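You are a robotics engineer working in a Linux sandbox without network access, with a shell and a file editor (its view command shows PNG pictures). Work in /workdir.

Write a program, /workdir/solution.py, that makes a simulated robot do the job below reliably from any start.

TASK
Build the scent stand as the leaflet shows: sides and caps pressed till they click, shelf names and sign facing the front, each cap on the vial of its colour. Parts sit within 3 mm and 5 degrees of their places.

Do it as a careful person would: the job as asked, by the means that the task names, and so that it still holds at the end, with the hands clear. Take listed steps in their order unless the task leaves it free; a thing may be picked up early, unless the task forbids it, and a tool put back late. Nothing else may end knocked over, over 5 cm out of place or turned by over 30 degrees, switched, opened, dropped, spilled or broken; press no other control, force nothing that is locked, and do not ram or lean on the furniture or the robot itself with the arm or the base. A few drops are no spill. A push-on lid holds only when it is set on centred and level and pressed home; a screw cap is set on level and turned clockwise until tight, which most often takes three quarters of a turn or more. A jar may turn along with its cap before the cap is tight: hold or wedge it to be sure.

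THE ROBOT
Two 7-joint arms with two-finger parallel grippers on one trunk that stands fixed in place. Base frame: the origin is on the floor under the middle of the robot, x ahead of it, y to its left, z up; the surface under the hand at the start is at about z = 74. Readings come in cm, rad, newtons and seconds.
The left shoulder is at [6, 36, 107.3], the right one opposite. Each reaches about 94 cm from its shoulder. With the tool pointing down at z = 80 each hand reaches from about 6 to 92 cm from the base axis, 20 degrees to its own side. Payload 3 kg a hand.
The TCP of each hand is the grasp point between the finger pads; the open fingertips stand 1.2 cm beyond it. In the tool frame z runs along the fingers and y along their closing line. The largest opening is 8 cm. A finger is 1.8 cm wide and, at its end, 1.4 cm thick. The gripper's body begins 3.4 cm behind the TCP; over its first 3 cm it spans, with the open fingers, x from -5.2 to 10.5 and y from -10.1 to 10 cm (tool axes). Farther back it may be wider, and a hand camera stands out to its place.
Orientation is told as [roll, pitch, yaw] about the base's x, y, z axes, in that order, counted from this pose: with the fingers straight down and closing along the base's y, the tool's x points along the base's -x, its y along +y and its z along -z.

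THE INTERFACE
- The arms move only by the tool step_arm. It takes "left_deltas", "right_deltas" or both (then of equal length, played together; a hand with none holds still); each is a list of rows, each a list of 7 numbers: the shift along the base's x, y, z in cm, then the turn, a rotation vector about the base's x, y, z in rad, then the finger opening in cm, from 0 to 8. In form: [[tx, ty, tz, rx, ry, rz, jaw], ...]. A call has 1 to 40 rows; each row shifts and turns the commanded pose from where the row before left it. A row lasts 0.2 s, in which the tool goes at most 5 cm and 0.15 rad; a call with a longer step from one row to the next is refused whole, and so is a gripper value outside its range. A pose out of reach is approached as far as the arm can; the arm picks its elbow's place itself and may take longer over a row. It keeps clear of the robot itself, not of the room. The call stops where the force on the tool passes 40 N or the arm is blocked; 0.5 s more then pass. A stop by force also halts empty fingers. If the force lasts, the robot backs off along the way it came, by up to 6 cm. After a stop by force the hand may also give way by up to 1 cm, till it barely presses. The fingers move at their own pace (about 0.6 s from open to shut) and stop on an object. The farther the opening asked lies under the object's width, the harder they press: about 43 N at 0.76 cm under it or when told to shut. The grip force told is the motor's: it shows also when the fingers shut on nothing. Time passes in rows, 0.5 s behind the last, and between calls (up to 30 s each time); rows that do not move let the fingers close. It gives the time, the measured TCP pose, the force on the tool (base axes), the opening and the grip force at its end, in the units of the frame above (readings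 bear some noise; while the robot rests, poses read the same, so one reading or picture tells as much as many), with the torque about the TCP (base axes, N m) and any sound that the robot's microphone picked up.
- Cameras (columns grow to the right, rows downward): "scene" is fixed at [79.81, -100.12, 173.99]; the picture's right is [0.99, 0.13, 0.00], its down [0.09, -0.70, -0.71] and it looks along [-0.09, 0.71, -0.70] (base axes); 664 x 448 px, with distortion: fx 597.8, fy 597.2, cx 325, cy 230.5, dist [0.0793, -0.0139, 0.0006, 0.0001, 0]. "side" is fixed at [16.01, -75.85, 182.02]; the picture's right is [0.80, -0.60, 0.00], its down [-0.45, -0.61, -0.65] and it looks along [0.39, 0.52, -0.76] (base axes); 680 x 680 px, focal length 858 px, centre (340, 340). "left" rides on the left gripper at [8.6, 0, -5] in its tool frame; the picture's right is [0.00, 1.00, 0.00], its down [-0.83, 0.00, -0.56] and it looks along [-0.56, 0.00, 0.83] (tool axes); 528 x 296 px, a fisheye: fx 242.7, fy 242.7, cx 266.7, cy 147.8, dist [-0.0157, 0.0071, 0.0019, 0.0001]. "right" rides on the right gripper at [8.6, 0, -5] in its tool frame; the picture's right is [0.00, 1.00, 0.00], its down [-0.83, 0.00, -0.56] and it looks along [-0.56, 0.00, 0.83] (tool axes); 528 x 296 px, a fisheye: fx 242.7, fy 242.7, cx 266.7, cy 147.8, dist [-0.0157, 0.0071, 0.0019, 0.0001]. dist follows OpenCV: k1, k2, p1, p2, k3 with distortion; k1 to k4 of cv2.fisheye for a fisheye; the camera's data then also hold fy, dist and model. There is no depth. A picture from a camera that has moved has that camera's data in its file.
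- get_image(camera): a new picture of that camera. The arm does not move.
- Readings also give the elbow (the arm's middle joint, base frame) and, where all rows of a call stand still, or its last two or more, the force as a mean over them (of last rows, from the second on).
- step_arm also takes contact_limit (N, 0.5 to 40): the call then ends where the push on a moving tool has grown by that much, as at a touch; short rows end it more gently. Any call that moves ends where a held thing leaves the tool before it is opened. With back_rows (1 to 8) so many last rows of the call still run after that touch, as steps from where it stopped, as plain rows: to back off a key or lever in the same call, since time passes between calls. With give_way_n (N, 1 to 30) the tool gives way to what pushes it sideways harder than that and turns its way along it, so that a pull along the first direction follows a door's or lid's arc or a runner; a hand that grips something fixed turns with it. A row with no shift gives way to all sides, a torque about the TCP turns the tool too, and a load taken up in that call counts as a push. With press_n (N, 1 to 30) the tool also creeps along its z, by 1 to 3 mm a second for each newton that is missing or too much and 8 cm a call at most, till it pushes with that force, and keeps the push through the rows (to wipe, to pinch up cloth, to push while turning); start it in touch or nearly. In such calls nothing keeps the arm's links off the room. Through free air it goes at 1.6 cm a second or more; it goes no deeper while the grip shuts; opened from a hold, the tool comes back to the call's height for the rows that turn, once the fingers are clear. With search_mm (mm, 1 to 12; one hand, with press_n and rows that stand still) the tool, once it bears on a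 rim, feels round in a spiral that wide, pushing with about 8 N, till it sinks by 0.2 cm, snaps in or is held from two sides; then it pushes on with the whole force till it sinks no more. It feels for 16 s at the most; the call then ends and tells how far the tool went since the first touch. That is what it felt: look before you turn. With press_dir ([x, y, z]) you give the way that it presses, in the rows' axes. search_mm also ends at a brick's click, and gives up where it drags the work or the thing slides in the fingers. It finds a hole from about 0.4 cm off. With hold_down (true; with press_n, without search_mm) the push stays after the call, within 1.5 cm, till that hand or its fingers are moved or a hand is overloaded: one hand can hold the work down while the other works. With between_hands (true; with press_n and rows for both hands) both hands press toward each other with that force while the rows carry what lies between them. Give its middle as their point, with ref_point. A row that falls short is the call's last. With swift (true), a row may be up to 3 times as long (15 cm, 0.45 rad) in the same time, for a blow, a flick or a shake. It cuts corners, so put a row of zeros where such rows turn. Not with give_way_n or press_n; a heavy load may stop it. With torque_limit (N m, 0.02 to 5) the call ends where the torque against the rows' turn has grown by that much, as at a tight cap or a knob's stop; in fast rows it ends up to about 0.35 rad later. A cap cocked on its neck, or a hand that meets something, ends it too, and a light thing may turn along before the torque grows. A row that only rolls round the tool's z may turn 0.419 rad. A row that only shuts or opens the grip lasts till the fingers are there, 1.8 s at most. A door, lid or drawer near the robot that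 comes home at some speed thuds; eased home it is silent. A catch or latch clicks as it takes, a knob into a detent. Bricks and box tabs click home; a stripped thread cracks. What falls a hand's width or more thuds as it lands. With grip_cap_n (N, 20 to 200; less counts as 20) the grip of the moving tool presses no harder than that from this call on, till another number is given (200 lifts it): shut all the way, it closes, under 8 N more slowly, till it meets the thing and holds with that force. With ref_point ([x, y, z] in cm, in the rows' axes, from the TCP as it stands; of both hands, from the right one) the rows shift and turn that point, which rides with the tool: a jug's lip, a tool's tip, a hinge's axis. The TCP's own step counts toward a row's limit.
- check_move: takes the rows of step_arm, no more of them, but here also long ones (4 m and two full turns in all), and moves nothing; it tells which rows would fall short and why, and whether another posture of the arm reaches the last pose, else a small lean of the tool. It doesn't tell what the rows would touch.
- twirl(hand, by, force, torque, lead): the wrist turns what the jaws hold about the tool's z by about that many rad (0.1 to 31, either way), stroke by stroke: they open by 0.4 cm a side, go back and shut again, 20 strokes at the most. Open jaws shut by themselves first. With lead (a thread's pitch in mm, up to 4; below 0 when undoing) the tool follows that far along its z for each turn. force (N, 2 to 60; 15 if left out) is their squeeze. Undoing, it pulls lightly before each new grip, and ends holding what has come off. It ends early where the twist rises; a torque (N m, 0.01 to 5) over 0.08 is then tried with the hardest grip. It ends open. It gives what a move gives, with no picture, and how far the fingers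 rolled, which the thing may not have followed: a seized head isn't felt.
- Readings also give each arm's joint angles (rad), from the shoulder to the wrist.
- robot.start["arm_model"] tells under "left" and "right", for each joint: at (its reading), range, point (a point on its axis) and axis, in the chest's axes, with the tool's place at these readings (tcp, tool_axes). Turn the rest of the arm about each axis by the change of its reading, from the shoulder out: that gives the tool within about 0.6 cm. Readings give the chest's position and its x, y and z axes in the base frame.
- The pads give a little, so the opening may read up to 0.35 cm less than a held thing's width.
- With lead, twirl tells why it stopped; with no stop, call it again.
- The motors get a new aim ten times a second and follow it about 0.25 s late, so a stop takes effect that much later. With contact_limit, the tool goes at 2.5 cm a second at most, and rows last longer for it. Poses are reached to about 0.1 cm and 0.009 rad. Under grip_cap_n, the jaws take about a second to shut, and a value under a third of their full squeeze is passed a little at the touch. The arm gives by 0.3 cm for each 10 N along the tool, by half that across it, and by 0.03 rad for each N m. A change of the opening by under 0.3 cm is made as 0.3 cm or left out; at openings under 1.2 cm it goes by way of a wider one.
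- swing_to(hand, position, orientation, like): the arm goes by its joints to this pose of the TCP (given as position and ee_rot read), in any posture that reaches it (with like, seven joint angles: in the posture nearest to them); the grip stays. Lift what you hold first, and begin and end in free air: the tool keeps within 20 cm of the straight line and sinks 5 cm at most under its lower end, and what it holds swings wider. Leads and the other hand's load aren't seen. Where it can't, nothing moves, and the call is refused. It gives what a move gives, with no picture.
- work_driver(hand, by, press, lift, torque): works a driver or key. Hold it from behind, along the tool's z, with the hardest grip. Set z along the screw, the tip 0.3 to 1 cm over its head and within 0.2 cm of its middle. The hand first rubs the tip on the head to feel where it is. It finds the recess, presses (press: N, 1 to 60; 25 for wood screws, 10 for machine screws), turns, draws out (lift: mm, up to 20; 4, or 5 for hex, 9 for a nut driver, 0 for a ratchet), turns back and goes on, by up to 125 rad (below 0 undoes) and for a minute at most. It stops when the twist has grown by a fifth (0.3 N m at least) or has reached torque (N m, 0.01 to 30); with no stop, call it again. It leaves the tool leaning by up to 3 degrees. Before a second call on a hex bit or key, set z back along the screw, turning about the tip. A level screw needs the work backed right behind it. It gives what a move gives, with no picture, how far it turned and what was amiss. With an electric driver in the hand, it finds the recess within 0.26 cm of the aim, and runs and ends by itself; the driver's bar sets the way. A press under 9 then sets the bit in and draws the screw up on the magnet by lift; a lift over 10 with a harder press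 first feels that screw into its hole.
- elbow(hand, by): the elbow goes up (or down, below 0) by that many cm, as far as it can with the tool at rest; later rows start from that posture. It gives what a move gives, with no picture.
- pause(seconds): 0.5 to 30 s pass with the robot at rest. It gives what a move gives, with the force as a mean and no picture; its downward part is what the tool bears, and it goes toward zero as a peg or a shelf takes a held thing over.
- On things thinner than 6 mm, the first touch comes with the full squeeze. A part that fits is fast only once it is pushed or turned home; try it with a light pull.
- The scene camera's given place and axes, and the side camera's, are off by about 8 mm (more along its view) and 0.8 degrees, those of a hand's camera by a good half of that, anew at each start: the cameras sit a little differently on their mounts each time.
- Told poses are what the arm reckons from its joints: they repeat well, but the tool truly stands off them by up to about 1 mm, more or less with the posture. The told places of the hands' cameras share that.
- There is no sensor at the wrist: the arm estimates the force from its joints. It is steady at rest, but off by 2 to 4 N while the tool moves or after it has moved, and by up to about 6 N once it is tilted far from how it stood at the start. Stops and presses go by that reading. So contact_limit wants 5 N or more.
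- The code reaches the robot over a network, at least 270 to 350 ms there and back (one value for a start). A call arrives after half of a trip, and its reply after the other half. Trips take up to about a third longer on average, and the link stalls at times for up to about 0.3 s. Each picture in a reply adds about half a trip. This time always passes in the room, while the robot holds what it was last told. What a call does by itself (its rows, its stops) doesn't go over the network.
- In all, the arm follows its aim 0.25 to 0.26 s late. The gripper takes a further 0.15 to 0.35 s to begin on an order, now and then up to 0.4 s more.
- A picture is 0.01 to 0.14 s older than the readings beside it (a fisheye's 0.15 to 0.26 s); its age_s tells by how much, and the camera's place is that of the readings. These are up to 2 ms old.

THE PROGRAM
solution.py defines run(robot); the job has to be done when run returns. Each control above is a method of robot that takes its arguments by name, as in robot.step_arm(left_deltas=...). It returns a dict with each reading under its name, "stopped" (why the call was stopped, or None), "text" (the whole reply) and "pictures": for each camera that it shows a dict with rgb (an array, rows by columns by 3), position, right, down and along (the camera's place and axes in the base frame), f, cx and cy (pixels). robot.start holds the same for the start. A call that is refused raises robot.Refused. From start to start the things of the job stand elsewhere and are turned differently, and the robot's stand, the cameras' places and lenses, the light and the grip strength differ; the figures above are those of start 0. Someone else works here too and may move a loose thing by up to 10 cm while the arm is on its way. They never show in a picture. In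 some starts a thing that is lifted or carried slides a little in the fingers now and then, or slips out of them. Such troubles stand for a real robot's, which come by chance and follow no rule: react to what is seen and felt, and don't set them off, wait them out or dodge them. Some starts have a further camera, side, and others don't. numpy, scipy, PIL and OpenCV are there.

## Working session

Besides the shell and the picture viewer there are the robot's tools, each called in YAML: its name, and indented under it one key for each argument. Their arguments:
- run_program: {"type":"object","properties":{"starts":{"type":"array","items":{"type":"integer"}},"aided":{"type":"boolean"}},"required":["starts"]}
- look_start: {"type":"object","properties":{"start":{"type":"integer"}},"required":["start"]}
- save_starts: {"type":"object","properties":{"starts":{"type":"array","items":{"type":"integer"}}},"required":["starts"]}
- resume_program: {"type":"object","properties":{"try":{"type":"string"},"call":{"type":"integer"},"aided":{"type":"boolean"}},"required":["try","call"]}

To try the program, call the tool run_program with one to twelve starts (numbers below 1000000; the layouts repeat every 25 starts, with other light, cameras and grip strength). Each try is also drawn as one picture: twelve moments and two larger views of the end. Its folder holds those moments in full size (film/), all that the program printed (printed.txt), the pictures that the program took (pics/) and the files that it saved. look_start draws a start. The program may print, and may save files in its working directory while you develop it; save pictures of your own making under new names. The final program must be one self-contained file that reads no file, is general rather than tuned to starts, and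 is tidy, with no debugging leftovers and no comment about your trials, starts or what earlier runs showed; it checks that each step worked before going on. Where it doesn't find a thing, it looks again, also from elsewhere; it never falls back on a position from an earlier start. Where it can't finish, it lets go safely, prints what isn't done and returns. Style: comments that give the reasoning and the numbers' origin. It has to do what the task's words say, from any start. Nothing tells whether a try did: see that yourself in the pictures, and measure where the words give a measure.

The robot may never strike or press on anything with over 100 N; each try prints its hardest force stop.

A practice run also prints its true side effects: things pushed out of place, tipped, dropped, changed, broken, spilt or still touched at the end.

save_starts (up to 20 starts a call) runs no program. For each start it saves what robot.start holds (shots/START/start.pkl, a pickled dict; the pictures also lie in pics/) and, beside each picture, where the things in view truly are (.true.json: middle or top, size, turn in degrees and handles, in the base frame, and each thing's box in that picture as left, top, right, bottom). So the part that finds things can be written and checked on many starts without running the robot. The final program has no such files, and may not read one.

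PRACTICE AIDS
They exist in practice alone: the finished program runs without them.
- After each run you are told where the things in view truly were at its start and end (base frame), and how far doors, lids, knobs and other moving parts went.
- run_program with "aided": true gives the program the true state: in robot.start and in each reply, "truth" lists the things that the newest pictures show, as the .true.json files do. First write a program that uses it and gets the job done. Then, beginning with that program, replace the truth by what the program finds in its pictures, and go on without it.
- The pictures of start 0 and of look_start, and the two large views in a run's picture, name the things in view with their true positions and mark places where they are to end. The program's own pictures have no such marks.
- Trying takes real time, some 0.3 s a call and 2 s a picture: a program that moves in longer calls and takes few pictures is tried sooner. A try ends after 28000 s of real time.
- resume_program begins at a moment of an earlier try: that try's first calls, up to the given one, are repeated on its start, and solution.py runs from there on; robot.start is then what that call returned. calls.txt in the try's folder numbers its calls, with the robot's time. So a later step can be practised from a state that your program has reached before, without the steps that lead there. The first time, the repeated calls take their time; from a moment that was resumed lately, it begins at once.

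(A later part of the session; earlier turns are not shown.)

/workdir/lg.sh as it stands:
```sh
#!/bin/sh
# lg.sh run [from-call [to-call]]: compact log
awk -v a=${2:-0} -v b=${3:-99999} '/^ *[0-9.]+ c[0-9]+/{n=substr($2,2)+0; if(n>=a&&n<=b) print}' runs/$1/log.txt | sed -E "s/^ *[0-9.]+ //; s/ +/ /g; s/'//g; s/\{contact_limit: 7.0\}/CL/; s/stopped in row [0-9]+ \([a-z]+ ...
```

```bash
cd /workdir && cat src/80_job.py
```

```text
# ---------------------------------------------------------------------------
# Handling the parts
# ---------------------------------------------------------------------------

class Hands(Scene):
    """Taking, setting down and mounting one part; each step checks itself and raises Trouble if it failed."""

    HOVER = 6.0   # a part is looked at from at least this far above its grip
    LIGHT = 8     # N; twice the error of the force estimate
    PRESS = 30    # N; the most that the robot's own press gives
    SEATED = 0.5  # cm; a part that is not home lies at least twice this off it, on a peg or a rim

    def __init__(self, robot):
        super().__init__(robot)
        self.subject = None  # the part that is being handled

    def approach(self, arm, tool, height):
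        """Bring the tool to at least `height` above a pose, in the posture that was planned for it."""
        self.travel(arm, shifted(tool, height * UP))
        arm.lift_elbow()

    def hover_over(self, thing, arm, grip, tool):
        """Bring the fingers over a thing, look at it, and give `tool` corrected by what is seen."""
        self.subject, believed, arm.jaw = thing, thing.pose, grip.opening
        self.approach(arm, tool, self.HOVER)
        if not self.refit([thing], [self.look(arm)]):
            raise Trouble(f'the {thing.name} is not where it was')
        thing.pose[2, 3] = (thing.pose[2, 3] + believed[2, 3]) / 2  # one view from above tells heights poorly
        return thing.pose @ inverse(believed) @ tool

    def descend(self, arm, tool, to):
        """Move level till over a tool pose, then down to `to` cm above it."""
        self.move(arm, shifted(tool, max(to, arm.aim[2, 3] - tool[2, 3]) * UP), shifted(tool, to * UP), pace=0.3)

    def reach_for(self, thing, plan):
        """Bring the open fingers to their places at a thing, and give the tool's pose there."""
        arm, tool = plan.arm, self.hover_over(thing, plan.arm, plan.grip, plan.pick)
        near = shifted(tool, 2.5 * unit(UP - tool[2, 1] * tool[:3, 1]))  # the last bit goes along the pads
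        self.descend(arm, near, self.HOVER - 2.5)
        self.move(arm, near, tool, pace=0.3, contact_limit=Arm.TOUCH)
        return tool

    def drag(self, thing, plan):
        arm, way = plan.arm, (plan.goal - thing.pose)[:3, 3]
        arm.feel(shifted(self.reach_for(thing, plan), -0.8 * UP))
        arm.press(self.LIGHT, 5)
        arm.press(self.LIGHT, 20, way)
        thing.pose = shifted(thing.pose, way)
        self.rise(arm)
        self.check_left(arm, thing)

    def check_left(self, arm, thing):
        """Look at what a hand has just left on the table."""
        if not self.refit([thing], [self.look(arm)]):
            raise Trouble(f'the {thing.name} did not stay where it was left')

    def take(self, thing, plan):
        arm = plan.arm
        self.shut(arm, thing, plan.grip, self.reach_for(thing, plan))
        try:
            self.move(arm, shifted(arm.aim, 2.5 * UP), pace=0.25)
            gripped = thing.pose
            self.see_load(arm)
            if thing.gap_to(gripped) > 0.9:
                raise Trouble(f'the {thing.name} has slid in the fingers')
        except Trouble:  # here it can still go back to where it came from
            if arm.load:
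                self.lower(arm)
            raise

    def shut(self, arm, thing, grip, tool):
        # Shut at full speed, a finger would strike the part; steps of 0.45 cm make the touch gentle.
        opening = arm.set_jaw(*(grip.width + np.array([0.9, 0.45, 0])), 0)
        if not -0.7 < opening - grip.width < 0.4:  # the pads give
            arm.set_jaw(max(grip.opening, opening))
            raise Trouble(f'the fingers missed the {thing.name}')
        off = (inverse(arm.pose) @ tool)[:3, 3] * (1, 0, 1)  # along y the fingers have centred it
        arm.load, arm.hold, arm.grip = thing, pose(off) @ inverse(tool) @ thing.pose, grip

    def let_go(self, arm):
        arm.load = None
        arm.set_jaw(arm.grip.opening)
        self.rise(arm)

    def lower(self, arm):
        """Let a load down till it touches something, and let go of it."""
        arm.feel(shifted(arm.aim, (TABLE + FINGERTIP - arm.aim[2, 3]) * UP))
        arm.load.pose = arm.pose @ arm.hold
        self.let_go(arm)

    def rise(self, arm):
        arm.relax()
        self.move(arm, shifted(arm.aim, self.HOVER * UP), pace=0.3)

    def see_load(self, arm):
        """Correct the pose in which an arm holds its load; give the view, and whether the load was recognised."""
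        view = self.look(arm)
        arm.load.pose = view.tool @ arm.hold
        arm.load.pose, support = held_pose(arm.load, view, self.things(arm.load))
        arm.hold = inverse(view.tool) @ arm.load.pose
        return view, support > 0.33

    def aimed(self, arm, goal):
        """The tool pose that brings what the arm holds to `goal`; a round thing keeps its spin."""
        if arm.load.round:
            goal = goal @ pose(axes=about('z', heading_of((inverse(goal) @ arm.aim @ arm.hold)[:3, 0])))
        return goal @ inverse(arm.hold)

    def set_down(self, plan):
        arm, thing = plan.arm, plan.arm.load
        self.approach(arm, plan.place, 3)
        self.see_load(arm)
        tool = self.aimed(arm, plan.goal)
        self.descend(arm, tool, 3)
        arm.feel(shifted(tool, -0.3 * UP))
        thing.pose = tool @ arm.hold
        self.let_go(arm)
        self.check_left(arm, thing)

    def put_away(self, arm):
        """Set down what an arm holds: upright if the grip allows that, else as it hangs from the fingers."""
        thing, others = arm.load, self.things(arm.load)
        for axes in (None, FINGERS_DOWN @ arm.hold[:3, :3]):
            plan = self.planner.staging(thing, others, *self.planner.holding(arm), self.when_due(thing), axes)
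            if plan:
                return self.set_down(plan)
        self.travel(arm, self.planner.over_open_table(arm, others))
        self.lower(arm)
        raise Trouble(f'the {thing.name} had to be put down anyhow')

    def hand_over(self, plan):
        """Pass a part to the other hand, which stands it upright."""
        giver, taker, thing = plan.arm, self.other(plan.arm), plan.arm.load
        self.travel(giver, plan.place)
        self.see_load(giver)
        tool, taker.jaw = thing.pose @ plan.second.tool, plan.second.opening
        way = taker.way_out(tool)
        self.fly(taker, way[-1])
        try:
            self.move(taker, way[0], backed(tool, 4), pace=0.5)
            self.move(taker, tool, pace=0.3, contact_limit=Arm.TOUCH)
            self.shut(taker, thing, plan.second, tool)
            giver.load = None
            giver.set_jaw(plan.grip.opening)
        finally:  # whichever hand is empty has to leave the way it came
            empty = giver if taker.load else taker
            self.move(empty, backed(empty.aim, 4), *empty.way_out(empty.aim)[[0, -1]], pace=0.4)
        self.put_away(taker)

    def line_up(self, arm):
        """Bring what an arm holds just above its home, by sight; give the tool pose that has it home."""
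        part = arm.load
        for _ in range(3):
            view, recognised = self.see_load(arm)
            if not recognised:
                raise Trouble(f'the {part.name} has shifted in the fingers')
            if not self.refit(self.stand, [view]):
                raise Trouble('the stand is not where it was')
            if part.round:  # a vial has 0.1 cm of play in its pocket, a shelf a little less on its pegs
                fit([view], [Body(part.bearers, (0.08, 0.08, 0.03, 0.002, 0.002, 0.005))], self.things(), (4, 3))
            tool = self.aimed(arm, part.home)
            error = np.linalg.norm((tool - arm.aim)[:2, 3]) + 10 * np.linalg.norm(turn_between(arm.aim, tool))
            self.descend(arm, tool, part.depth + 1.5)
            if error < 0.5:  # a larger correction is worth a look of its own
                break
        return tool

    def insert(self, plan):
        arm, part, clicks = plan.arm, plan.arm.load, self.link.clicks
        self.approach(arm, plan.place, part.depth + 2)
        tool = self.line_up(arm)

        def short():
            part.pose = arm.pose @ arm.hold
            arm.check_load()
            return arm.pose[2, 3] - tool[2, 3]

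        # While it presses, the tool gives way sideways: else the tight fits jam.
        arm.feel(shifted(tool, -0.1 * UP))
        arm.press(self.LIGHT, 6, give_way_n=2)
        if short() > 0.6 * part.depth:  # it bears on the rim
            arm.press(10, 6, search_mm=4)
        if not -0.8 < short() < 0.6 * part.depth:
            raise Trouble(f'the {part.name} did not go in')
        if self.link.clicks == clicks if part.clicks else short() > 0.2:  # a shelf may bind on its pegs
            arm.press(self.PRESS, 12, give_way_n=2)
        part.pose, part.pushes, part.jammed = part.home, 0, False
        self.let_go(arm)
        view, seen = self.look(arm), part.at(part.home)
        self.refit(self.stand + [part], [view])
        body = Body([seen], np.repeat([0.3, 0.03], 3))
        fit([view], [body], self.things(part) + [seen], (8, 4, 3))
        if part.clicks and self.link.clicks > clicks:
            part.mounted = True
        elif body.support < 0.5 or seen.gap_to(part.home) > self.SEATED:
            raise Trouble(f'the {part.name} does not sit in its place')
        elif not part.clicks:
            self.accept(part)

    def accept(self, part):
        """A part that does not click sits in its place: it is mounted if its writing faces the front."""
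        self.tell_faces(part, [], 'xyz', part.home)
        if part.gap_to(part.home) < 1:
            part.pose, part.mounted = part.home, True

    def push_home(self, part):
        """Push a part that sits in its place with the fingertips till it clicks."""
        pushes, clicks = pushes_for(part), self.link.clicks
        stances = self.planner.stances(part, self.things(part), pushes)
        plan = self.planner.join(pushes, stances, stances, part.home)
        if not plan:
            raise Trouble(f'no hand can get at the {part.name} to press it')
        arm, tool = plan.arm, self.hover_over(part, plan.arm, plan.grip, plan.pick)
        self.descend(arm, tool, 3)
        arm.feel(shifted(tool, -0.1 * UP))
        arm.press(self.PRESS, 10, give_way_n=2)
        for _ in range(6):  # 0.1 cm more adds about 3 N, till the robot's own limit of 40 N stops it
            if self.link.clicks > clicks or arm.step([[0, 0, -0.1, 0, 0, 0, 0]])['stopped']:
                break
        proud = (arm.pose - part.home @ plan.grip.tool)[2, 3] > 0.3  # the task's tolerance
        self.rise(arm)
        part.pushes += 1
        # What is down and has borne the hardest push twice can only have clicked before, unheard among other noises.
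        if self.link.clicks > clicks or part.pushes >= 2 and not proud:
            part.pose, part.mounted = part.home, True
        elif proud:
            part.jammed = True
            raise Trouble(f'the {part.name} has jammed')


# ---------------------------------------------------------------------------
# The job
# ---------------------------------------------------------------------------

class Job(Hands):
    ATTEMPTS = 8  # at one step
    STEPS = 12    # for one part: it may have to be cleared of others, stood up, brought nearer, mounted and pushed
    FAIR = 0.35   # a plan that scores less is worth looking for a detour

    @property
    def undone(self):
        return [part for part in self.parts if not part.mounted]

    def carry_out(self, part, plan, finish):
        fallen = not part.upright
        self.take(part, plan)
        finish(plan)
        if fallen:  # it may have lain on the mark that tells its faces apart
            self.review(part.middle, [part])

    def set_aside(self, part):
        """Move a part into the open: upright, or else as it lies, or else on any face.  Tell whether a hand could."""
        others = self.things(part)
        picks = self.planner.picks(part, others)
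        for axes in (None, part.pose[:3, :3], *FACES):
            plan = self.planner.staging(part, others, *picks, self.when_due(part), axes)
            if plan:
                self.carry_out(part, plan, self.set_down)
                return True
        return False

    def slide(self, part):
        """Slide a part to where it is easier to take, unless it stands as tall as a vial; tell whether a hand could."""
        low = np.ptp(apply(part.pose, part.shape.skin)[:, 2]) < VIAL_HEIGHT - 0.5
        plan = low and self.planner.dragging(part, self.things(part))
        if plan:
            self.drag(part, plan)
        return bool(plan)

    def make_room(self, part):
        """Set a part aside if the growing stand would put it out of the gripper's reach."""
        def access():
            return [self.planner.picks(part, things)[1].scores.max(initial=0)
                    for things in (self.things(part), self.when_due(part))]

        now, later = access()
        if max(now, later) < self.FAIR and part.kind == 'shelf' and self.slide(part):  # by its pockets
            now, later = access()
        if later < min(0.5, now):
            self.set_aside(part)

    def best_plan(self, part):
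        """A plan that takes a part home; or else one that stands it where such a plan is to be had."""
        others = self.things(part)
        plan = self.planner.homeward(part, others)(part.pose) if part.upright else None
        if plan and plan.score > self.FAIR:
            return plan, self.insert
        picks = self.planner.picks(part, others)
        detour = self.planner.staging(part, others, *picks, others)
        if plan and not (detour and detour.score > plan.score + 0.15):
            return plan, self.insert
        passing = None if detour and (part.upright or detour.score > 0.5) else self.planner.hand_over(part, *picks)
        if passing and not (detour and detour.score > passing.score):
            return passing, self.hand_over
        return detour, self.set_down

    def clear_around(self, part):
        """No hand can do anything with a part where it lies: move it, or a loose neighbour, into the open."""
        def gap(thing):
            return part.shape.distance(apply(inverse(part.pose) @ thing.pose, thing.shape.skin)).min()

        near = sorted((thing for thing in self.undone if gap(thing) < 12), key=gap)  # the part itself comes first
        # The first one that frees a grip, once those before it are gone too, is surely in the way.
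        freeing = (thing for count, thing in enumerate(near, 1)
                   if self.planner.picks(part, self.things(*near[:count]))[0])
        blocking, touching = next(freeing, None), [thing for thing in near[1:] if gap(thing) < 0.5]
        if not (blocking and self.set_aside(blocking) or self.slide(part) or any(map(self.set_aside, touching))):
            raise Trouble(f'no hand can get at the {part.name}')

    def advance(self):
        """Bring the first part that is not mounted one step nearer to it."""
        part, *later = self.undone
        self.subject = part
        if part.gap_to(part.home) < self.SEATED * (1 + part.clicks) and not part.jammed:
            if part.clicks:
                self.push_home(part)
            else:
                self.accept(part)
            return
        # What has fallen on the part would be lifted with it, and what lies on the stand would be built in.
        if any(self.set_aside(thing) for thing in later if beneath(part, thing) or beneath(thing, part.at(part.home))):
            return
        plan, finish = self.best_plan(part)
        if plan:
            self.carry_out(part, plan, finish)
        else:
            self.clear_around(part)

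    def empty_hands(self):
        for arm in self.arms:
            if arm.load:
                self.rise(arm)
                self.put_away(arm)

    def clear_hands(self):
        """Park both arms.  A wrist may have wound itself up: rows can't undo that, a swing in free air can."""
        for arm in self.arms:
            try:
                arm.relax()
                self.park(arm)
            except Trouble:
                with suppress(Trouble):
                    arm.go(shifted(arm.aim, 15 * UP), pace=0.4)
        for arm in self.arms:
            with suppress(Trouble):
                arm.swing(arm.parking, arm.usual_joints)

    def recover(self):
        """After trouble: set down what is still held, get the hands clear, and see anew where things are."""
        if not self.planner or self.board.pose is None:  # the survey starts anew
            self.clear_hands()
            return
        self.shunned += [arm.aim for arm in self.arms]
        subject = self.subject or self.board
        centre = self.board.middle if subject.pose is None else subject.middle
        lost = [thing for thing in self.undone if thing.pose is None or thing is subject and thing not in self.loads]
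        try:
            self.empty_hands()
        finally:
            self.clear_hands()
        self.review(centre, lost)

    def persist(self, step, *arguments):
        """Do a step, and after trouble set things right and do it again."""
        for attempt in range(self.ATTEMPTS):
            try:
                if attempt:
                    self.recover()
                return step(*arguments)
            except Trouble:
                if attempt == self.ATTEMPTS - 1:
                    raise
        return None

    def prepare(self):
        self.persist(self.survey)
        for part in self.parts:
            self.persist(self.make_room, part)

    def build(self):
        """Mount the parts in the leaflet's order, then look the stand over; what is amiss is mounted again."""
        steps = Counter()
        while self.undone:
            part = self.undone[0]
            steps[part] += 1
            if steps[part] > self.STEPS:
                raise Trouble(f'the {part.name} would not go to its place')
            self.persist(self.advance)
            if not self.undone:
                self.subject = None
                self.persist(self.review, self.board.middle)

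    def leave(self):
        """End with nothing in the hands and both away from the table."""
        for _ in range(self.ATTEMPTS):
            with suppress(Trouble):
                self.empty_hands()
        self.clear_hands()


def run(robot):
    job = Job(robot)
    try:
        job.prepare()
        job.build()
    except Exception as trouble:  # whatever it is, what is left undone has to be told
        left = ', '.join(part.name for part in job.undone) or 'the last look at the stand'
        print(f'Stopped: {trouble}.  Not done: {left}.')
    finally:
        job.leave()
```

```bash
cd /workdir && cat src/70_scene.py; cat exp/t_face.py; cat resume.txt
```

```text
# ---------------------------------------------------------------------------
# Keeping track of the scene
# ---------------------------------------------------------------------------

def area_around(point, reach):
    return np.clip(point[:2] + [[-reach], [reach]], *AREA)


class Scene:
    """The things on the table, and the moves that the arms make to look at them."""

    # Camera place, heading and lean for the left hand; the right hand's are their mirror images.
    # Together they see all of AREA from above, and its middle from four sides.
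    SURVEY = (((50, 22, 118), 0, -22), ((40, 2, 104), 10, 8), ((64, -6, 106), 75, -8),
              ((62, 42, 108), -70, -2), ((80, 12, 112), -165, -12))
    # Qualities of a pose: worth a nearer look; better than any wrong thing gets; as good as a plain view gives.
    LIKELY, FOUND, SURE = 0.15, 0.3, 0.55
    NEAR_SLACK = (0.4, 0.4, 0.08, 0.002, 0.002, 0.03)  # told tool heights are off by up to 0.1 cm
    NEAR_REACHES = (12, 7, 4, 3)

    def __init__(self, robot):
        self.link = Link(robot)
        self.arms = [Arm(self.link, side) for side in ('right', 'left')]
        self.board, self.parts = make_kit()
        self.rack = Thing('rack', rack_shape())
        self.room = self.planner = None
        self.shunned = []  # tool poses at which, or on the way to which, something went wrong

    def things(self, *without):
        """All whose place is known, but for some."""
        kit = [self.board, self.rack] + self.parts
        return [thing for thing in kit if thing.pose is not None and thing not in without]

    def when_due(self, part):
        """The other things as they will stand when a part's turn comes."""
        earlier = self.parts[:self.parts.index(part)]
        return self.things(part, *earlier) + [thing.at(thing.home) for thing in earlier]

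    @property
    def stand(self):
        return [thing for thing in self.things() if thing.mounted]

    @property
    def loads(self):
        return [arm.load for arm in self.arms]

    @property
    def slots(self):
        """The poses of a side in the rack."""
        return [] if self.rack.pose is None else [self.rack.pose @ pose((x, 0, RACK_HEIGHT)) for x in RACK_SLOTS]

    def other(self, arm):
        return self.arms[arm is self.arms[0]]

    def move(self, arm, *waypoints, **options):
        """Move the tool and what it holds; any stop on the way is trouble."""
        stopped = arm.go(*waypoints, **options)
        arm.take_bearings()
        if arm.load:
            arm.load.pose = arm.aim @ arm.hold
            arm.check_load(stopped)
        if stopped:
            self.shunned.append(waypoints[-1])
            raise Trouble(f'the {arm.side} arm {stopped}')

    def fly(self, arm, goal):
        """Go over everything to `goal`, or to as near above it as is clear."""
        load = np.zeros((0, 3))
        if arm.load:  # it may slide down in the fingers unnoticed
            load = np.vstack([apply(shifted(arm.hold, sag * UP), arm.load.shape.skin) for sag in (0, 1.5)])
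        if self.planner:
            waypoints = self.planner.route(arm, goal, self.things(*self.loads), load)
        else:  # nothing is known of the table yet: keep well above it
            waypoints = [shifted(arm.aim, max(0, 106 - arm.aim[2, 3]) * UP), goal]
        self.move(arm, *waypoints, pace=0.7 if arm.load else 1)

    def park(self, arm):
        if np.linalg.norm(arm.aim[:3, 3] - arm.parking[:3, 3]) > 1:
            self.fly(arm, arm.parking)

    def travel(self, arm, goal):
        """Fly, once the other arm has made way."""
        self.park(self.other(arm))
        self.fly(arm, goal)

    def look(self, arm):
        picture = self.link.robot.get_image(camera=arm.side)['pictures'][arm.side]
        return View(arm, picture, arm.pose, arm.reading('opening'))

    def look_from(self, arm, tool):
        arm.jaw = 8.0
        self.travel(arm, tool)
        return self.look(arm)

    def look_at(self, points, distances, count, arms=None, normal=None, unlike=()):
        """Up to `count` views of some points, from different sides."""
        views, arms = [], [arm for arm in arms or self.arms if not arm.load]
        for _ in range(count):
            viewpoint = self.planner.viewpoint(points, self.things(), arms, distances, normal, [*unlike, *views])
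            views += [self.look_from(*viewpoint)] if viewpoint else []
        return views

    def overview(self):
        """Views of the whole table."""
        return [self.look_from(arm, arm.looking(np.multiply(eye, (1, arm.sign, 1)), heading * arm.sign, lean))
                for arm in self.arms if not arm.load for eye, heading, lean in self.SURVEY]

    def find(self, thing, views, area=AREA):
        """Search the views for a thing that stands upright; give the quality.  One that is not found has no pose."""
        found, where = best_of(search(thing, views, self.room, self.things(thing), area, pose(TABLE * UP)))
        thing.pose = where if found > self.FOUND else None
        return found * (found > self.FOUND)

    def find_rack(self, views, area=AREA):
        """While both sides stand in the rack, the three are found more surely together."""
        sides, loaded = self.parts[:2], Thing('rack', rack_shape(loaded=True))
        if all(side.pose is None for side in sides) and self.find(loaded, views, area):
            self.rack.pose = loaded.pose
            # The side next to the board is taken first, so that it is out of the way of the other.
            for side, place in zip(sides, sorted(self.slots, key=lambda place: place[1, 3])):
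                side.pose = place
        else:
            self.find(self.rack, views, area)

    def survey(self):
        """Find the whole kit, and learn how the hand cameras sit on their mounts."""
        views = self.overview()
        self.room = Room(views)
        # The large flat parts come first: the cameras' first correction rests on them.  Those that are
        # not sure yet are searched for again with the corrected cameras.
        planks = [self.board] + [part for part in self.parts if part.kind == 'shelf']
        unsure = [thing for thing in planks if self.find(thing, views) < self.SURE]
        self.calibrate(views)
        for thing in unsure:
            self.find(thing, views)
        self.find_rack(views)
        for part in self.parts:
            if part.pose is None:
                self.find(part, views)
        self.calibrate(views)
        self.room.carve(views, self.things())
        self.planner = Planner(self.arms, self.room, self.shunned)
        for thing in [self.board] + self.parts:
            if thing.pose is None:
                self.seek(thing, views)
        # Near views from all sides tell a camera's offset from that of the things it sees.
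        near = [view for arm in self.arms for view in self.look_at(self.board.middle[None] + UP, (20, 24), 3, [arm])]
        self.calibrate(views + near)
        for thing in self.things():
            if not thing.round:
                self.tell_faces(thing, views + near, 'z')
        self.calibrate(views + near)
        self.room.carve(near, self.things())

    def calibrate(self, views):
        bodies = [Body([thing], ON_TABLE) for thing in self.things()]
        fit(views, bodies, self.things(), (8, 6, 4, 3, 2.5), calibrate=True)

    def tell_faces(self, thing, views, axes, last=None):
        """Turned over about one of `axes`, most parts keep their outline: marks and pockets tell the true way."""
        if not thing.shape.mark:
            return
        ways, more = [thing.at(way) for way in flips(thing, axes)], []
        normal, ink, blank, _ = thing.shape.mark
        edges = [edge_evidence(way, views, self.things(thing)) if 'x' in axes else 0 for way in ways]
        # Deep shade can make a mark look blank.  In doubt a part is the right way up; and if it is still in its
        # `last` place, it takes two or three clear views to show that it is not turned as it was.
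        odds = [0.5 * way.pose[2, 2] + 3 * (last is not None and way.gap_to(last) < 1) for way in ways]
        for attempt in range(5):
            evidence = np.add(edges, [mark_evidence(way, views + more, self.things()) for way in ways])
            order = np.argsort(-evidence - odds, kind='stable')
            if evidence[order[0]] - evidence[order[1]] > 1.5 or attempt == 4:
                break
            way = ways[order[attempt % 2]]
            more += self.look_at(apply(way.pose, np.vstack([ink, blank])[::5]), (20, 25, 31), 1,
                                 normal=way.pose[:3, :3] @ normal, unlike=more[:-1])
        thing.pose = ways[order[0]].pose

    def seek(self, thing, views, last=None):
        """Find a thing, however it lies: in these views around its `last` pose, else in new ones of the whole table."""
        hints = [] if last is None else [last] + [thing.home] * bool(thing.bearers)
        if thing.kind == 'side':
            hints += [slot @ pose(axes=about('z', yaw)) for slot in self.slots for yaw in (0, 180)]
        others, reach = self.things(thing), thing.shape.radius
        for everywhere in (False, True):
            views = views + self.overview() if everywhere else views
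            area = AREA if everywhere or last is None else area_around(apply(last, thing.shape.middle), 22)
            finds, tried = search_fallen(thing, views, self.room, others, area, hints), []
            for found, where in sorted(finds, key=lambda find: -find[0]):
                middle = thing.at(where).middle
                if found < self.LIKELY or len(tried) == 3:
                    break
                if any(np.linalg.norm(middle - other) < 2 + reach / 2 for other in tried):
                    continue
                tried.append(middle)
                thing.pose = where  # from afar, other things of its colour may look like it
                near = self.look_at(apply(where, thing.shape.skin[::9]), (20 + reach, 26 + reach), 3)
                found, where = best_of(search_fallen(thing, (views + near)[-5:], self.room, others,
                                                     area_around(middle, reach + 4), [where]))
                thing.pose = where if found > self.FOUND else None
                if found > self.FOUND:
                    return self.tell_faces(thing, views + near, 'xyz', last)
        raise Trouble(f'the {thing.name} is not to be found')

    def refit(self, things, views):
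        """Let the views correct where things that move as one stand; tell whether they are there at all."""
        body, before = Body(things, self.NEAR_SLACK), [thing.pose for thing in things]
        fit(views, [body], self.things(), self.NEAR_REACHES)
        # What is there meets two thirds of its edges or more, what is not meets a fifth by chance.
        there = body.support > 0.5 and body.weakest > 0.3
        for thing, old in zip(things, before):
            thing.pose = thing.pose if there else old
        return there

    def is_there(self, thing, views):
        """False if the views show a thing's place without it; an empty place has a quality of up to 0.2."""
        return (shown_share(thing, views, self.things()) < 0.1
                or quality(thing.at(thing.pose), views, self.things(thing), np.repeat([0.1, 0.02], 3), (3, 2.5)) > 0.25)

    def follow_stand(self, views):
        """Correct where the stand is.  If it was moved, its uppermost plank shows where to; it does not turn round."""
        if self.refit(self.stand, views):
            return
        top = [thing for thing in self.stand if thing.kind in ('board', 'shelf')][-1]
        area = area_around(top.middle, 25)
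        found, where = best_of(search(top, views, self.room, self.things(*self.stand), area, top.pose))
        if found > self.LIKELY:
            motions = [way @ inverse(top.pose) for way in flips(top.at(where), 'z')]
            motion = max(motions, key=np.trace)
            for thing in self.stand:
                thing.pose = motion @ thing.pose
        if not self.refit(self.stand, views):
            raise Trouble('the stand is not to be found')

    def review(self, centre, lost=()):
        """Look at a place from four sides, check all that should be there, and seek what is not, or is `lost`."""
        last = {thing: thing.pose for thing in lost}
        for thing in last:
            thing.pose = None
        place = np.r_[centre[:2], TABLE + 3] + lattice((-8, -8, 0), (8, 8, 0), 4)
        views = self.look_at(place, (32, 38), 4) or self.overview()
        near = [thing for thing in self.things(*self.loads) if np.linalg.norm((thing.middle - centre)[:2]) < 22]
        if self.board in near:
            self.follow_stand(views)
        for thing in reversed(near):
            # Board and sides were checked as one.  A capped vial shows little of itself, but its cap shows well.
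            vouched = [self.board] + [part.bearers[0] if part.round else part for part in self.stand if part.clicks]
            if thing not in vouched and not self.is_there(thing, views):
                last[thing], thing.pose, thing.mounted = thing.pose, None, False
        if self.rack in last:  # first, as sides may stand in it; it is only an obstacle, so not worth a longer search
            self.find_rack(views, area_around(last.pop(self.rack)[:3, 3], 22))
        for thing, old in last.items():
            if thing.pose is None:
                self.seek(thing, views, old)
        self.room.carve(views, self.things())


from exp.runs import *
run,name=sys.argv[1:3]; arms,V,D=load_run(run); tiles=[]
for n in map(int,sys.argv[3:]):
    v=V[n]; v.arm.mount=inverse(v.arm.told_mount)@v.L['mount']; kit,things=kit_at(v); t=kit[name]
    way=max(flips(t,'z'),key=lambda w:(v.camera[:3,3]-t.middle)@w[:3,:3]@FRONT)
    xs,zs=np.meshgrid(np.linspace(-11,11,880),np.linspace(2.3,-.5,112)); P=apply(way,np.stack([xs,0*xs-2.4,zs],-1)); px=np.float32(v.project(P))
    im=np.clip(cv2.remap(v.rgb,px[...,0],px[...,1],cv2.INTER_CUBIC)*1.5,0,255)
    for pts in t.shape.mark[1:3]: cv2.rectangle(im,*[(int((p[0]+11)*40),int((2.3-p[2])*40)) for p in(pts.min(0),pts.max(0))],(0,255,0))
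    cv2.putText(im,str(n),(2,14),0,.5,(255,255,0)); tiles.append(im)
    image=cv2.blur(v.logs()@np.float32(t.shape.mark.colour),(2,2)); print(n,[np.median(v.at(v.rgb,v.project(apply(way,p))),axis=0).round() for p in t.shape.mark[1:3]],[round(float(np.median(v.at(image,v.project(apply(way,p))))),2) for p in t.shape.mark[1:3]])
save('v/face.png',np.vstack(tiles))
/workdir/runs/034_start203/ck101.pkl
```

```bash
cd /workdir && cat src/35_finder.py
```

```text
# ---------------------------------------------------------------------------
# Finding the parts
# ---------------------------------------------------------------------------

class Room:
    """What the pictures show besides the kit: where the table is, and what else stands on it."""

    HEIGHTS = np.arange(1.5, 21, 1.5)  # above the table; higher up the gripper is clear of all

    def __init__(self, views):
        self.grid = plane(AREA, TABLE, 1)
        votes = np.array([self.votes(view, view.plain, self.grid) for view in views]).sum(axis=0)
        patches, _ = ndimage.label(ndimage.binary_opening(votes[0] > 0.55 * votes[1], np.ones((3, 3))))
        largest = patches == np.argmax(np.bincount(patches.ravel())[1:]) + 1
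        table = np.zeros(largest.shape, np.uint8)
        cv2.fillConvexPoly(table, cv2.convexHull(np.argwhere(largest)[:, ::-1].astype(np.int32)), 1)
        table = np.maximum.accumulate(table, axis=0)  # things hide its back, which is out of reach
        self.inland = ndimage.distance_transform_edt(np.pad(table, ((1, 0), (0, 0))))[1:]
        self.cells = self.grid[self.inland > 5][:, None] + self.HEIGHTS[:, None] * UP
        self.counts = np.zeros((2, *self.cells.shape[:2]), int)
        self.clutter = self.grid[..., 2].copy()  # height of what is not of the kit

    @staticmethod
    def votes(view, mask, points):
        pixels = view.project(points)
        seen = view.at(view.usable, pixels) > 0
        return np.array([seen & (view.at(mask, pixels) > 0), seen])

    def from_edge(self, points):
        """How far inside the table's edge points lie."""
        cells = np.clip(np.round(points[..., :2] - AREA[0]).astype(int), 0, np.array(self.inland.shape) - 1)
        return self.inland[cells[..., 0], cells[..., 1]]

    def table_in(self, view):
        """The pixels that look toward the table; beyond its edge are the dark floor and the robot."""
        mask = np.zeros_like(view.usable)
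        view.paint(mask, self.grid[self.inland > 1], 1)
        return mask & view.usable

    def carve(self, views, things):
        """Space is empty where the bare table or a part of the kit is seen through it."""
        for view in views:
            kit = cv2.dilate(view.covered(things), np.ones((7, 7)))
            clear = cv2.morphologyEx(kit | view.plain, cv2.MORPH_CLOSE, np.ones((3, 3)))
            self.counts += self.votes(view, cv2.erode(clear, np.ones((5, 5))), self.cells)
        clear, seen = self.counts
        filled = (seen > 0) & (clear < np.minimum(2, 0.5 * seen))
        filled = np.minimum.accumulate(filled, axis=1)  # nothing floats
        self.clutter[self.inland > 5] = TABLE + (filled * self.HEIGHTS).max(axis=1)


ON_TABLE = (1.0, 1.0, 0.005, 0.0005, 0.0005, 0.1)  # slack of a thing that rests flat
ANY_WAY = (1.0, 1.0, 1.0, 0.2, 0.2, 0.2)


def shaken(shape, poses, shift, swing, random, freedom=np.ones(6)):
    """Poses of a shape, each moved at random about its middle, in the ways that `freedom` allows."""
    steps = random.normal(size=(len(poses), 6)) * np.repeat([shift, swing], 3) * freedom
    middles, poses = carried(poses, [shape.middle])[:, 0], poses.copy()
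    poses[:, :3, :3] = Rotation.from_rotvec(steps[:, 3:]).as_matrix() @ poses[:, :3, :3]
    poses[:, :3, 3] = middles + steps[:, :3] - poses[:, :3, :3] @ shape.middle
    return poses


class Traces:
    """For each cell of a space, how much the views show a shape's colour there, and an edge of that colour.

    A point inside a solid has its colour from wherever it is seen, and a point on an edge lies on an edge in
    most pictures.  The colour finds a thing from afar; the edges tell it from a like thing that it lies on.
    """

    STEP = 0.5
    LEVEL = np.array([1, 1, 0, 0, 0, 1])
    ROUNDS, CHILDREN, GUESSES = 16, 6, 10

    def __init__(self, shape, views, room, others, area, heights):
        self.shape, self.random = shape, np.random.default_rng(0)
        levels = np.arange(min(heights), max(heights), self.STEP) + self.STEP / 2
        self.grid = np.stack([np.float32(plane(area, z, self.STEP)) for z in levels], axis=2)
        images = {view: self.image(view, room) for view in views}
        self.tint, self.edges = np.moveaxis(in_batches(self.gather, self.grid, 20, images, room, others), -1, 0).copy()
        probes = self.random.uniform(shape.low - 2, shape.high + 2, (20000, 3))
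        distances, count = shape.distance(probes), int(40 + 6 * shape.radius)
        self.inside, self.around = probes[distances < 0][:count], probes[(distances > 0.5) & (distances < 1.8)][:count]
        self.rim = self.random.permutation(shape.edge_points)[:count]

    def image(self, view, room):
        """For each pixel that counts: the shape's colour, edges of that colour, and 1."""
        tint = np.max([likeness(view.tones, tone) / (1 if tone == self.shape.tone else 2)
                       for tone in set(self.shape.tones)], axis=0)
        edges = view.edges * (0.3 + 0.7 * cv2.dilate(tint, np.ones((5, 5))))  # deep shade has no colour
        return np.dstack([tint, edges, np.ones_like(tint)]) * room.table_in(view)[..., None]

    @staticmethod
    def gather(points, images, room, others):
        """The mean colour and edges that the images show at some points."""
        sums = sum(view.at(image, view.project(points)) for view, image in images.items())
        means = sums[..., :2] / (sums[..., 2:] + 0.5) * (room.from_edge(points) > 2)[..., None]
        for other in others:  # their edges are accounted for, and nothing can be inside them
            near = np.linalg.norm(points - other.middle, axis=-1) < other.shape.radius + 1
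            distances = other.shape.distance(apply(inverse(other.pose), points[near]))
            means[near] = np.c_[np.where(distances < -0.3, -0.5, means[near, 0]), means[near, 1] * (distances > 0.4)]
        return means

    def match(self, poses):
        """How well each pose has the shape's colour inside, none around, and edges on its own."""
        def mean(batch, values, points):
            cells = (carried(batch, points) - self.grid[0, 0, 0]) / self.STEP
            return ndimage.map_coordinates(values, cells.T, order=1, mode='grid-constant').mean(axis=0)

        terms = (1, self.tint, self.inside), (-0.8, self.tint, self.around), (1.5, self.edges, self.rim)
        return sum(weight * in_batches(mean, poses, 3000, values, points) for weight, values, points in terms)

    def trials(self, rest, freedom, count):
        """Random poses that each have an edge on a cell with one.  Most fallen things have a face nearly level."""
        poses = np.tile(pose() if rest is None else rest, (count, 1, 1))
        if rest is None:
            poses[:, :3, :3] = self.random.choice(FACES, count)
            poses = shaken(self.shape, poses, 0, 0.25, self.random)
        poses = shaken(self.shape, poses, 0, 10, self.random, self.LEVEL)
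        weights = self.edges.ravel().astype(float) ** 4 + 1e-12
        cells = self.random.choice(self.grid.reshape(-1, 3), count, p=weights / weights.sum())
        anchors = np.einsum('nij,nj->ni', poses[:, :3, :3], self.random.choice(self.rim, count))
        poses[:, :3, 3] += (cells - anchors - poses[:, :3, 3]) * freedom[:3]
        return poses

    def fittest(self, poses, matches, count):
        """The best poses.  No neighbourhood gets more than a fifth, lest the white leaflet take all places."""
        poses = poses[np.argsort(-matches)]
        squares = carried(poses, [self.shape.middle])[:, 0, :2] // (2 + self.shape.radius / 2) @ (1, 1000)
        chosen = np.concatenate([np.flatnonzero(squares == square)[:count // 5] for square in np.unique(squares)])
        return poses[np.sort(chosen)[:count]]

    def guesses(self, rest):
        """The best few distinct poses: moved level from `rest`, or if that is None, lying in any way.

        Ever fewer trials climb by ever smaller random steps.  Six unknowns need more of them than three.
        """
        freedom, climbers, rivals = (np.ones(6), 3000, 5) if rest is None else (self.LEVEL, 400, 2)
        poses = self.trials(rest, freedom, 30000)
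        matches = self.match(poses)
        for size, count in np.geomspace((1, climbers), (0.1, 150), self.ROUNDS):
            poses, shift = self.fittest(poses, matches, int(count)), size * min(1.2, 0.3 * self.shape.radius)
            brood = np.array([poses] + [shaken(self.shape, poses, shift, 0.25 * size, self.random, freedom)
                                        for _ in range(self.CHILDREN)])
            matches = self.match(brood.reshape(-1, 4, 4)).reshape(len(brood), -1)
            poses, matches = brood[matches.argmax(axis=0), np.arange(len(poses))], matches.max(axis=0)
        kept = []
        for guess in poses[np.argsort(-matches)][:np.sum(matches > max(0.05, 0.3 * matches.max()))]:
            gaps = [self.shape.distance(apply(inverse(other) @ guess, self.inside)) for other in kept]
            if (len(kept) < self.GUESSES and sum(gap.min() < 0 for gap in gaps) < rivals
                    and all(gap.max() > 0.06 * self.shape.radius + 0.3 for gap in gaps)):
                kept.append(guess)
        return kept


def colour_match(thing, views, things):
    """The share of a thing's visible skin that has its colour."""
    shape = thing.shape
    coloured = shape.tones == shape.tone
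    points, normals = apply(thing.pose, shape.skin[coloured]), shape.normals[coloured] @ thing.pose[:3, :3].T
    total, weights = 0, 1e-6
    for view in views:
        toward = view.camera[:3, 3] - points
        facing = (unit(toward) * normals).sum(axis=1)
        shown = facing > 0.3
        shown[shown] = view.shows(points[shown], things)
        # Each point counts by its size in the picture; tops count most, as they have the best light.
        weight = facing / (toward ** 2).sum(axis=1) * (1 + 3 * np.maximum(normals[:, 2], 0))
        total += weight[shown] @ likeness(view.at(view.tones, view.project(points[shown])), shape.tone)
        weights += weight[shown].sum()
    return total / weights


def shown_share(thing, views, things):
    """The largest share of a thing's skin that one of the views shows; a free view shows about half."""
    skin = apply(thing.pose, thing.shape.skin + 0.05 * thing.shape.normals)
    return max(view.shows(skin, things).mean() for view in views)


def neighbours(thing, others):
    return [other for other in others
            if np.linalg.norm(other.middle - thing.middle) < other.shape.radius + thing.shape.radius + 1]


def core_of(thing):
    """Points a little under a thing's skin: they are inside it even if its fit is off."""
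    return apply(thing.pose, thing.shape.skin - 0.35 * thing.shape.normals)


# The shapes have no holes, so these reach some way into each other.
MATES = ({'side', 'rack'}, {'side', 'board'}, {'side', 'shelf'}, {'side', 'sign'}, {'shelf', 'vial'}, {'vial', 'cap'})


def overlap(thing, others):
    """Whether a thing lies inside the table or one of the others."""
    for other in neighbours(thing, others):
        inside = other.shape.distance(apply(inverse(other.pose), core_of(thing))) < -0.2
        if inside.mean() > (0.45 if {thing.kind, other.kind} in MATES else 0.08):
            return True
    return apply(thing.pose, thing.shape.skin)[:, 2].min() < TABLE - 0.4


def beneath(thing, other):
    """Whether some of a thing lies inside another or under it, so that it could not be lifted alone."""
    columns = core_of(thing)[:, None] + np.arange(0, 20, 0.8)[:, None] * UP  # steps finer than the thinnest part
    return other.shape.distance(apply(inverse(other.pose), columns)).min() < -0.1


def steady(thing, others):
    """Whether a thing's middle lies over the points where it touches the table or the others."""
    skin = apply(thing.pose, thing.shape.skin)
    borne = skin[:, 2] < TABLE + 0.45
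    for other in neighbours(thing, others):
        borne |= other.shape.distance(apply(inverse(other.pose), skin)) < 0.5
    footprint = np.float32(skin[borne, :2])
    return borne.any() and cv2.pointPolygonTest(cv2.convexHull(footprint), tuple(skin.mean(axis=0)[:2]), True) > -0.3


def flips(thing, axes='xyz'):
    """A thing's pose, and that pose turned over about each of its own axes: the outline hardly changes."""
    middle = pose(thing.shape.skin.mean(axis=0))
    axes = [] if thing.kind == 'side' else set(axes) & set('x' if thing.round else 'xyz')
    return [thing.pose] + [thing.pose @ middle @ pose(axes=about(axis, 180)) @ inverse(middle) for axis in sorted(axes)]


def quality(thing, views, others, slack, reaches=(8, 5, 3)):
    """Fit a thing to the views, and tell how well its edges and colour bear its pose out, from 0 to 1."""
    body, things = Body([thing], slack), others + [thing]
    fit(views, [body], things, reaches)
    if overlap(thing, others):
        return 0
    return body.support * body.samples / (body.samples + 8) * np.sqrt(colour_match(thing, views, things))


def search(thing, views, room, others, area, rest):
    """Where a thing may be, if it stands as in `rest` but for a level move: pairs of a quality and a pose."""
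    traces = Traces(thing.shape, views, room, others, area, apply(rest, thing.shape.skin)[:, 2])
    return [(quality(trial, views, others, ON_TABLE), trial.pose) for trial in map(thing.at, traces.guesses(rest))]


def search_fallen(thing, views, room, others, area, hints):
    """The same for a thing that may lie in any way.  The poses in `hints` are tried too."""
    def rated(guesses):
        # Six unknowns fit anything a little better than three.  What looks unsteady may lean on something unknown.
        return [(quality(trial, views, others, ANY_WAY) * (0.9 if steady(trial, others) else 0.45), trial.pose)
                for trial in map(thing.at, guesses)]

    turns = [np.eye(3), about('x', -90)] + [about('y', 90), about('y', -90)] * (thing.kind == 'side')
    finds = [find for axes in turns for find in search(thing, views, room, others, area, resting(thing.shape, axes))]
    traces = Traces(thing.shape, views, room, others, area, (TABLE, TABLE + 20))
    finds += rated(traces.guesses(None) + hints)
    for _ in range(2):  # the best find may be the wrong way up, or have caught the next edge over
        found, where = best_of(finds)
        if found:
            nearby = shaken(thing.shape, np.array([where] * 8), 0.6, 0.05, traces.random)
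            finds += rated([*flips(thing.at(where))[1:], *nearby])
    return finds


def mark_evidence(thing, views, things):
    """Above 0 if a thing's mark is where its pose puts it, below 0 if that face is blank; a good view counts 1."""
    normal, ink, blank, colour = thing.shape.mark
    evidence = 0
    for view in views:
        toward = view.camera[:3, 3] - apply(thing.pose, ink.mean(axis=0))
        sharpness = unit(toward) @ thing.pose[:3, :3] @ normal * view.focal[0] / np.linalg.norm(toward)  # px/cm
        patches = [apply(thing.pose, points) for points in (ink, blank)]
        shown = [view.shows(points, things) for points in patches]
        if sharpness > 2 and min(part.mean() for part in shown) > 0.6:
            image = cv2.blur(view.logs() @ np.float32(colour), (2, 2))
            inked, plain = (np.median(view.at(image, view.project(points[part])))
                            for points, part in zip(patches, shown))
            # A blank face gives up to 0.1, a mark from 0.27 on.
            evidence += np.clip((inked - plain - 0.18) / 0.12, -1, 1) * min(sharpness / 4.5, 1.3) ** 2
    return evidence


def edge_evidence(thing, views, others):
    """Grows with each edge of a thing that is met, and falls with each that is missed: a shelf's pockets in one
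    view count 1 either way."""
    body = Body([thing], np.repeat([0.05, 0.005], 3))
    fit(views, [body], others + [thing], (3, 3))
    return body.samples * (body.support - 0.45) / 25


HELD_SLACK = (0.04, 0.03, 0.5, 0.01, 0.03, 0.015)  # flat pads let a thing slide down, and swing about the closing line


def held_pose(thing, view, others):
    """Where a thing truly is in the fingers that see it, and the share of its edges that bear this out.

    It may have slid between the pads, so the fit starts from many such slides.  The pose that it had
    is preferred a little, and kept unless the fit moves the thing by more than its own error.
    """
    trials = []
    level = unit(np.cross(view.tool[:3, 1], UP - 0.01 * view.tool[:3, 2]))
    frame = pose(view.tool[:3, 3], np.c_[level, view.tool[:3, 1], np.cross(level, view.tool[:3, 1])])
    swings = (0,) if thing.kind == 'cap' else (0, -0.1, 0.1, -0.2, 0.2)  # a cap is held by its middle
    for drop, swing in itertools.product((0, 0.4, 0.8, 1.2, 1.8), swings):
        trial = thing.at(frame @ twist([0, 0, -drop, 0, swing, 0]) @ inverse(frame) @ thing.pose)
        body = Body([trial], HELD_SLACK, frame)
        fit([view], [body], others + [trial], (9, 5, 3))
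        gone = np.linalg.norm(apply(trial.pose, thing.shape.skin) - apply(thing.pose, thing.shape.skin), axis=1).mean()
        merit = (body.support + body.weakest) / 2 * body.samples / (body.samples + 5) - 0.25 * np.sqrt(gone)
        trials.append((merit, (trial.pose if gone > 0.3 else thing.pose, body.support)))
    return best_of(trials)[1]
```

```bash
cd /workdir && W=220 ./lg.sh 035_start203 101 215 | cut -c1-220
```

```text
c101 take brown shelf left 1.00 h-175 l5 > h-90 l5 grip[-.1 0 1.6][65 -3 78]
c103 l {hand: left, by: np.float64(32.66059093157991)} [65.38 20.93 82.21] F [-.2 .4 -1.1] open 6.1 
c104 fit 104 brown shelf [0 -.08 -.01] [0 0 -.2] s.74/.52 n195
c106 l CL [65.30 20.90 75.65] F [-.5 .9 1.3] open 6.1 
c107 l [65.31 20.91 75.66] F [-.4 .7 1.1] open 4.77 
c109 held 109 brown shelf [0 0 0] [0 0 0] s.58
c109 insert left 1.00 h-175 l5 > h-90 l5 grip[-.1 0 1.6][65 -3 78]
c111 held 111 brown shelf [0 0 0] [0 .0 0] s.62
c111 fit 111 board+ [.11 .04 -.09] [.1 0 -.1] s.96/.96 n189
c113 l CL [64.93 -2.80 79.31] F [-2.6 .1 .2] open 4.77 
c114 l {P8, gw2} [64.92 -2.84 79.25] F [-1.0 .1 5.7] open 4.77 
c115 l [64.92 -2.83 79.24] F [-1.5 .3 -.3] open 6.1 
c116 l relax [64.94 -2.83 79.37] F [-1.2 .1 -.1] open 6.1 
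c118 fit 118 board+ [-.06 -.01 .06] [0 -.1 0] s.79/.76 n349
c118 fit 118 brown shelf [-.08 .13 .23] [.7 .2 .4] s.76/.61 n147
c118 accept brown shelf
c128 marks {brown shelf: [.0, .0, .0, .0, -1.7, .0, -1.7, .0, -1.7, .0, -1.7, .0, -2.8, .0, -3.1, .0, -2.8, .0, -3.1, 0]}
c128 take pink shelf left 1.00 h180 l4 > h-0 l4 grip[0 -.1 2.2][70 -3 81]
c130 l {hand: left, by: np.float64(32.66059093157991)} [47.48 -2.59 82.29] F [-.4 1.3 .2] open 6.59 
c131 fit 131 pink shelf [.02 .04 .02] [.1 0 -.3] s.83/.73 n285
c133 l CL [47.43 -2.50 76.15] F [-.8 1.3 .9] open 6.59 
c134 l [47.43 -2.49 76.16] F [-1.0 1.7 1.1] open 5.33 
c136 held 136 pink shelf [0 0 0] [0 0 0] s.57
c136 insert left 1.00 h180 l4 > h-0 l4 grip[0 -.1 2.2][70 -3 81]
c138 held 138 pink shelf [0 0 0] [0 0 0] s.67
c138 fit 138 board+ [.04 .04 -.03] [.1 0 .1] s.79/.77 n430
c140 l CL [70.05 -2.94 82.79] F [-1.1 .2 1.7] open 5.33 
c141 l {P8, gw2} [70.05 -2.99 82.79] F [.6 -.1 5.1] open 5.33 
c142 l [70.03 -2.98 82.78] F [-.6 0 .1] open 6.51 
c143 l relax [70.06 -2.98 82.88] F [-.6 -.7 .4] open 6.51 
c145 fit 145 board+ [.02 -.02 0] [0 0 0] s.80/.75 n696
c145 fit 145 pink shelf [.10 -.07 -.08] [-.1 -.9 .1] s.78/.74 n271
c145 accept pink shelf
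c148 marks {pink shelf: [.0, .0, .0, .0, 1.7, .0, -1.7, 0]}
c148 take cream shelf left .60 h-90 l12 > h180 l12 grip[0 .2 2.3][48 0 74]
c151 fit 151 cream shelf [.03 -.09 -.02] [.1 0 0] s.80/.67 n285
c153 l CL [74.82 12.97 76.34] F [.1 0 .3] open 6.51 
c154 l [74.84 12.98 76.32] F [-.2 -.3 .3] open 5.37 
c156 held 156 cream shelf [0 0 0] [0 0 0] s.81
c156 set_down left .60 h-90 l12 > h180 l12 grip[0 .2 2.3][48 0 74]
c158 held 158 cream shelf [0 .00 0] [0 0 0] s.88
c160 l CL [47.67 -.08 76.31] F [-.7 1.1 3.3] open 5.37 
c161 l [47.67 -.07 76.31] F [-.7 2.0 -.1] open 6.55 
c163 fit 163 cream shelf [-.08 -.16 .02] [.1 -.1 0] s.75/.70 n285
c163 take cream shelf right .79 h90 l0 > h90 l0 grip[0 .0 1.5][75 -3 84]
c166 r {hand: right, by: np.float64(32.662754017381936)} [47.40 -.18 82.10] F [-1.2 -.4 -.8] open 6.07 
c167 fit 167 cream shelf [.05 .04 -.01] [.1 0 0] s.87/.80 n197
c169 r CL [47.49 -.15 75.50] F [-1.0 -.1 1.0] open 6.07 
c170 r [47.44 -.14 75.49] F [-1.5 -.6 1.9] open 4.77 
c172 held 172 cream shelf [0 .00 0] [0 0 0] s.66
c172 insert right .79 h90 l0 > h90 l0 grip[0 .0 1.5][75 -3 84]
c174 held 174 cream shelf [0 .00 0] [0 0 0] s.60
c174 fit 174 board+ [.26 0 -.01] [0 0 -2.0] s.77/.78 n31
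c176 r [75.72 -3.20 88.56] F [-4.8 -4.1 13.6] open 4.77 
c176 !! insert the right arm fell short
c176 recover
c177 r relax [75.71 -3.21 88.57] F [.1 -.3 -1.4] open 4.77 
c178 put_away 
c178 set_down right .70 h88 l1 > h90 l-0 grip[0 0 1.8][48 -2 74]
c180 held 180 cream shelf [-.03 .01 .38] [0 -11.3 .6] s.58
c182 r CL [47.54 -2.46 75.71] F [-.2 .7 1.5] open 4.77 
c183 r [47.53 -2.46 75.58] F [0 -.1 .6] open 6.1 
c185 fit 185 cream shelf [-.03 -.08 .01] [.1 0 .7] s.90/.81 n206
c187 r relax [58.05 -67.99 111.97] F [-.5 -.2 .9] open 6.1 
c188 l relax [57.97 67.99 112.07] F [-.9 .9 -.7] open 6.55 
c188 review 
c196 fit 196 board+ [-.30 0 -.08] [-.1 -.2 1.9] s.88/.84 n2626
c196 checks blue vial .56/.06, sign .87/.29, pink shelf .89/.12, brown shelf .78/.09
c196 take cream shelf right 1.00 h91 l-5 > h90 l-5 grip[3.3 0 1.8][75 -3 84]
c198 fit 198 cream shelf [-.02 -.09 -.02] [.1 0 -.2] s.89/.73 n210
c200 r CL [47.49 -5.98 75.79] F [-1.0 -1.9 .5] open 6.1 
c201 r [47.49 -5.97 75.81] F [-1.2 -1.9 .8] open 4.77 
c203 held 203 cream shelf [0 0 .00] [0 .0 0] s.68
c203 insert right 1.00 h91 l-5 > h90 l-5 grip[3.3 0 1.8][75 -3 84]
c205 held 205 cream shelf [0 0 .00] [0 .0 0] s.69
c205 fit 205 board+ [0 .04 -.01] [0 0 0] s.77/.29 n113
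c205 !! insert the stand is not where it was
c205 recover
c206 put_away 
c206 set_down right 1.00 h90 l-5 > h90 l-5 grip[3.3 0 2.1][45 0 74]
c208 held 208 cream shelf [0 0 .00] [0 .0 0] s.69
c210 r CL [45.08 -3.22 75.79] F [.5 -1.1 .7] open 4.77 TOUCH
c211 r [45.04 -3.31 75.80] F [.7 -1.2 .9] open 6.07 
c213 fit 213 cream shelf [-.02 .06 .01] [.1 0 -.1] s.90/.75 n210
c215 r relax [58.00 -67.96 112.03] F [-.3 .5 .5] open 6.07 
```

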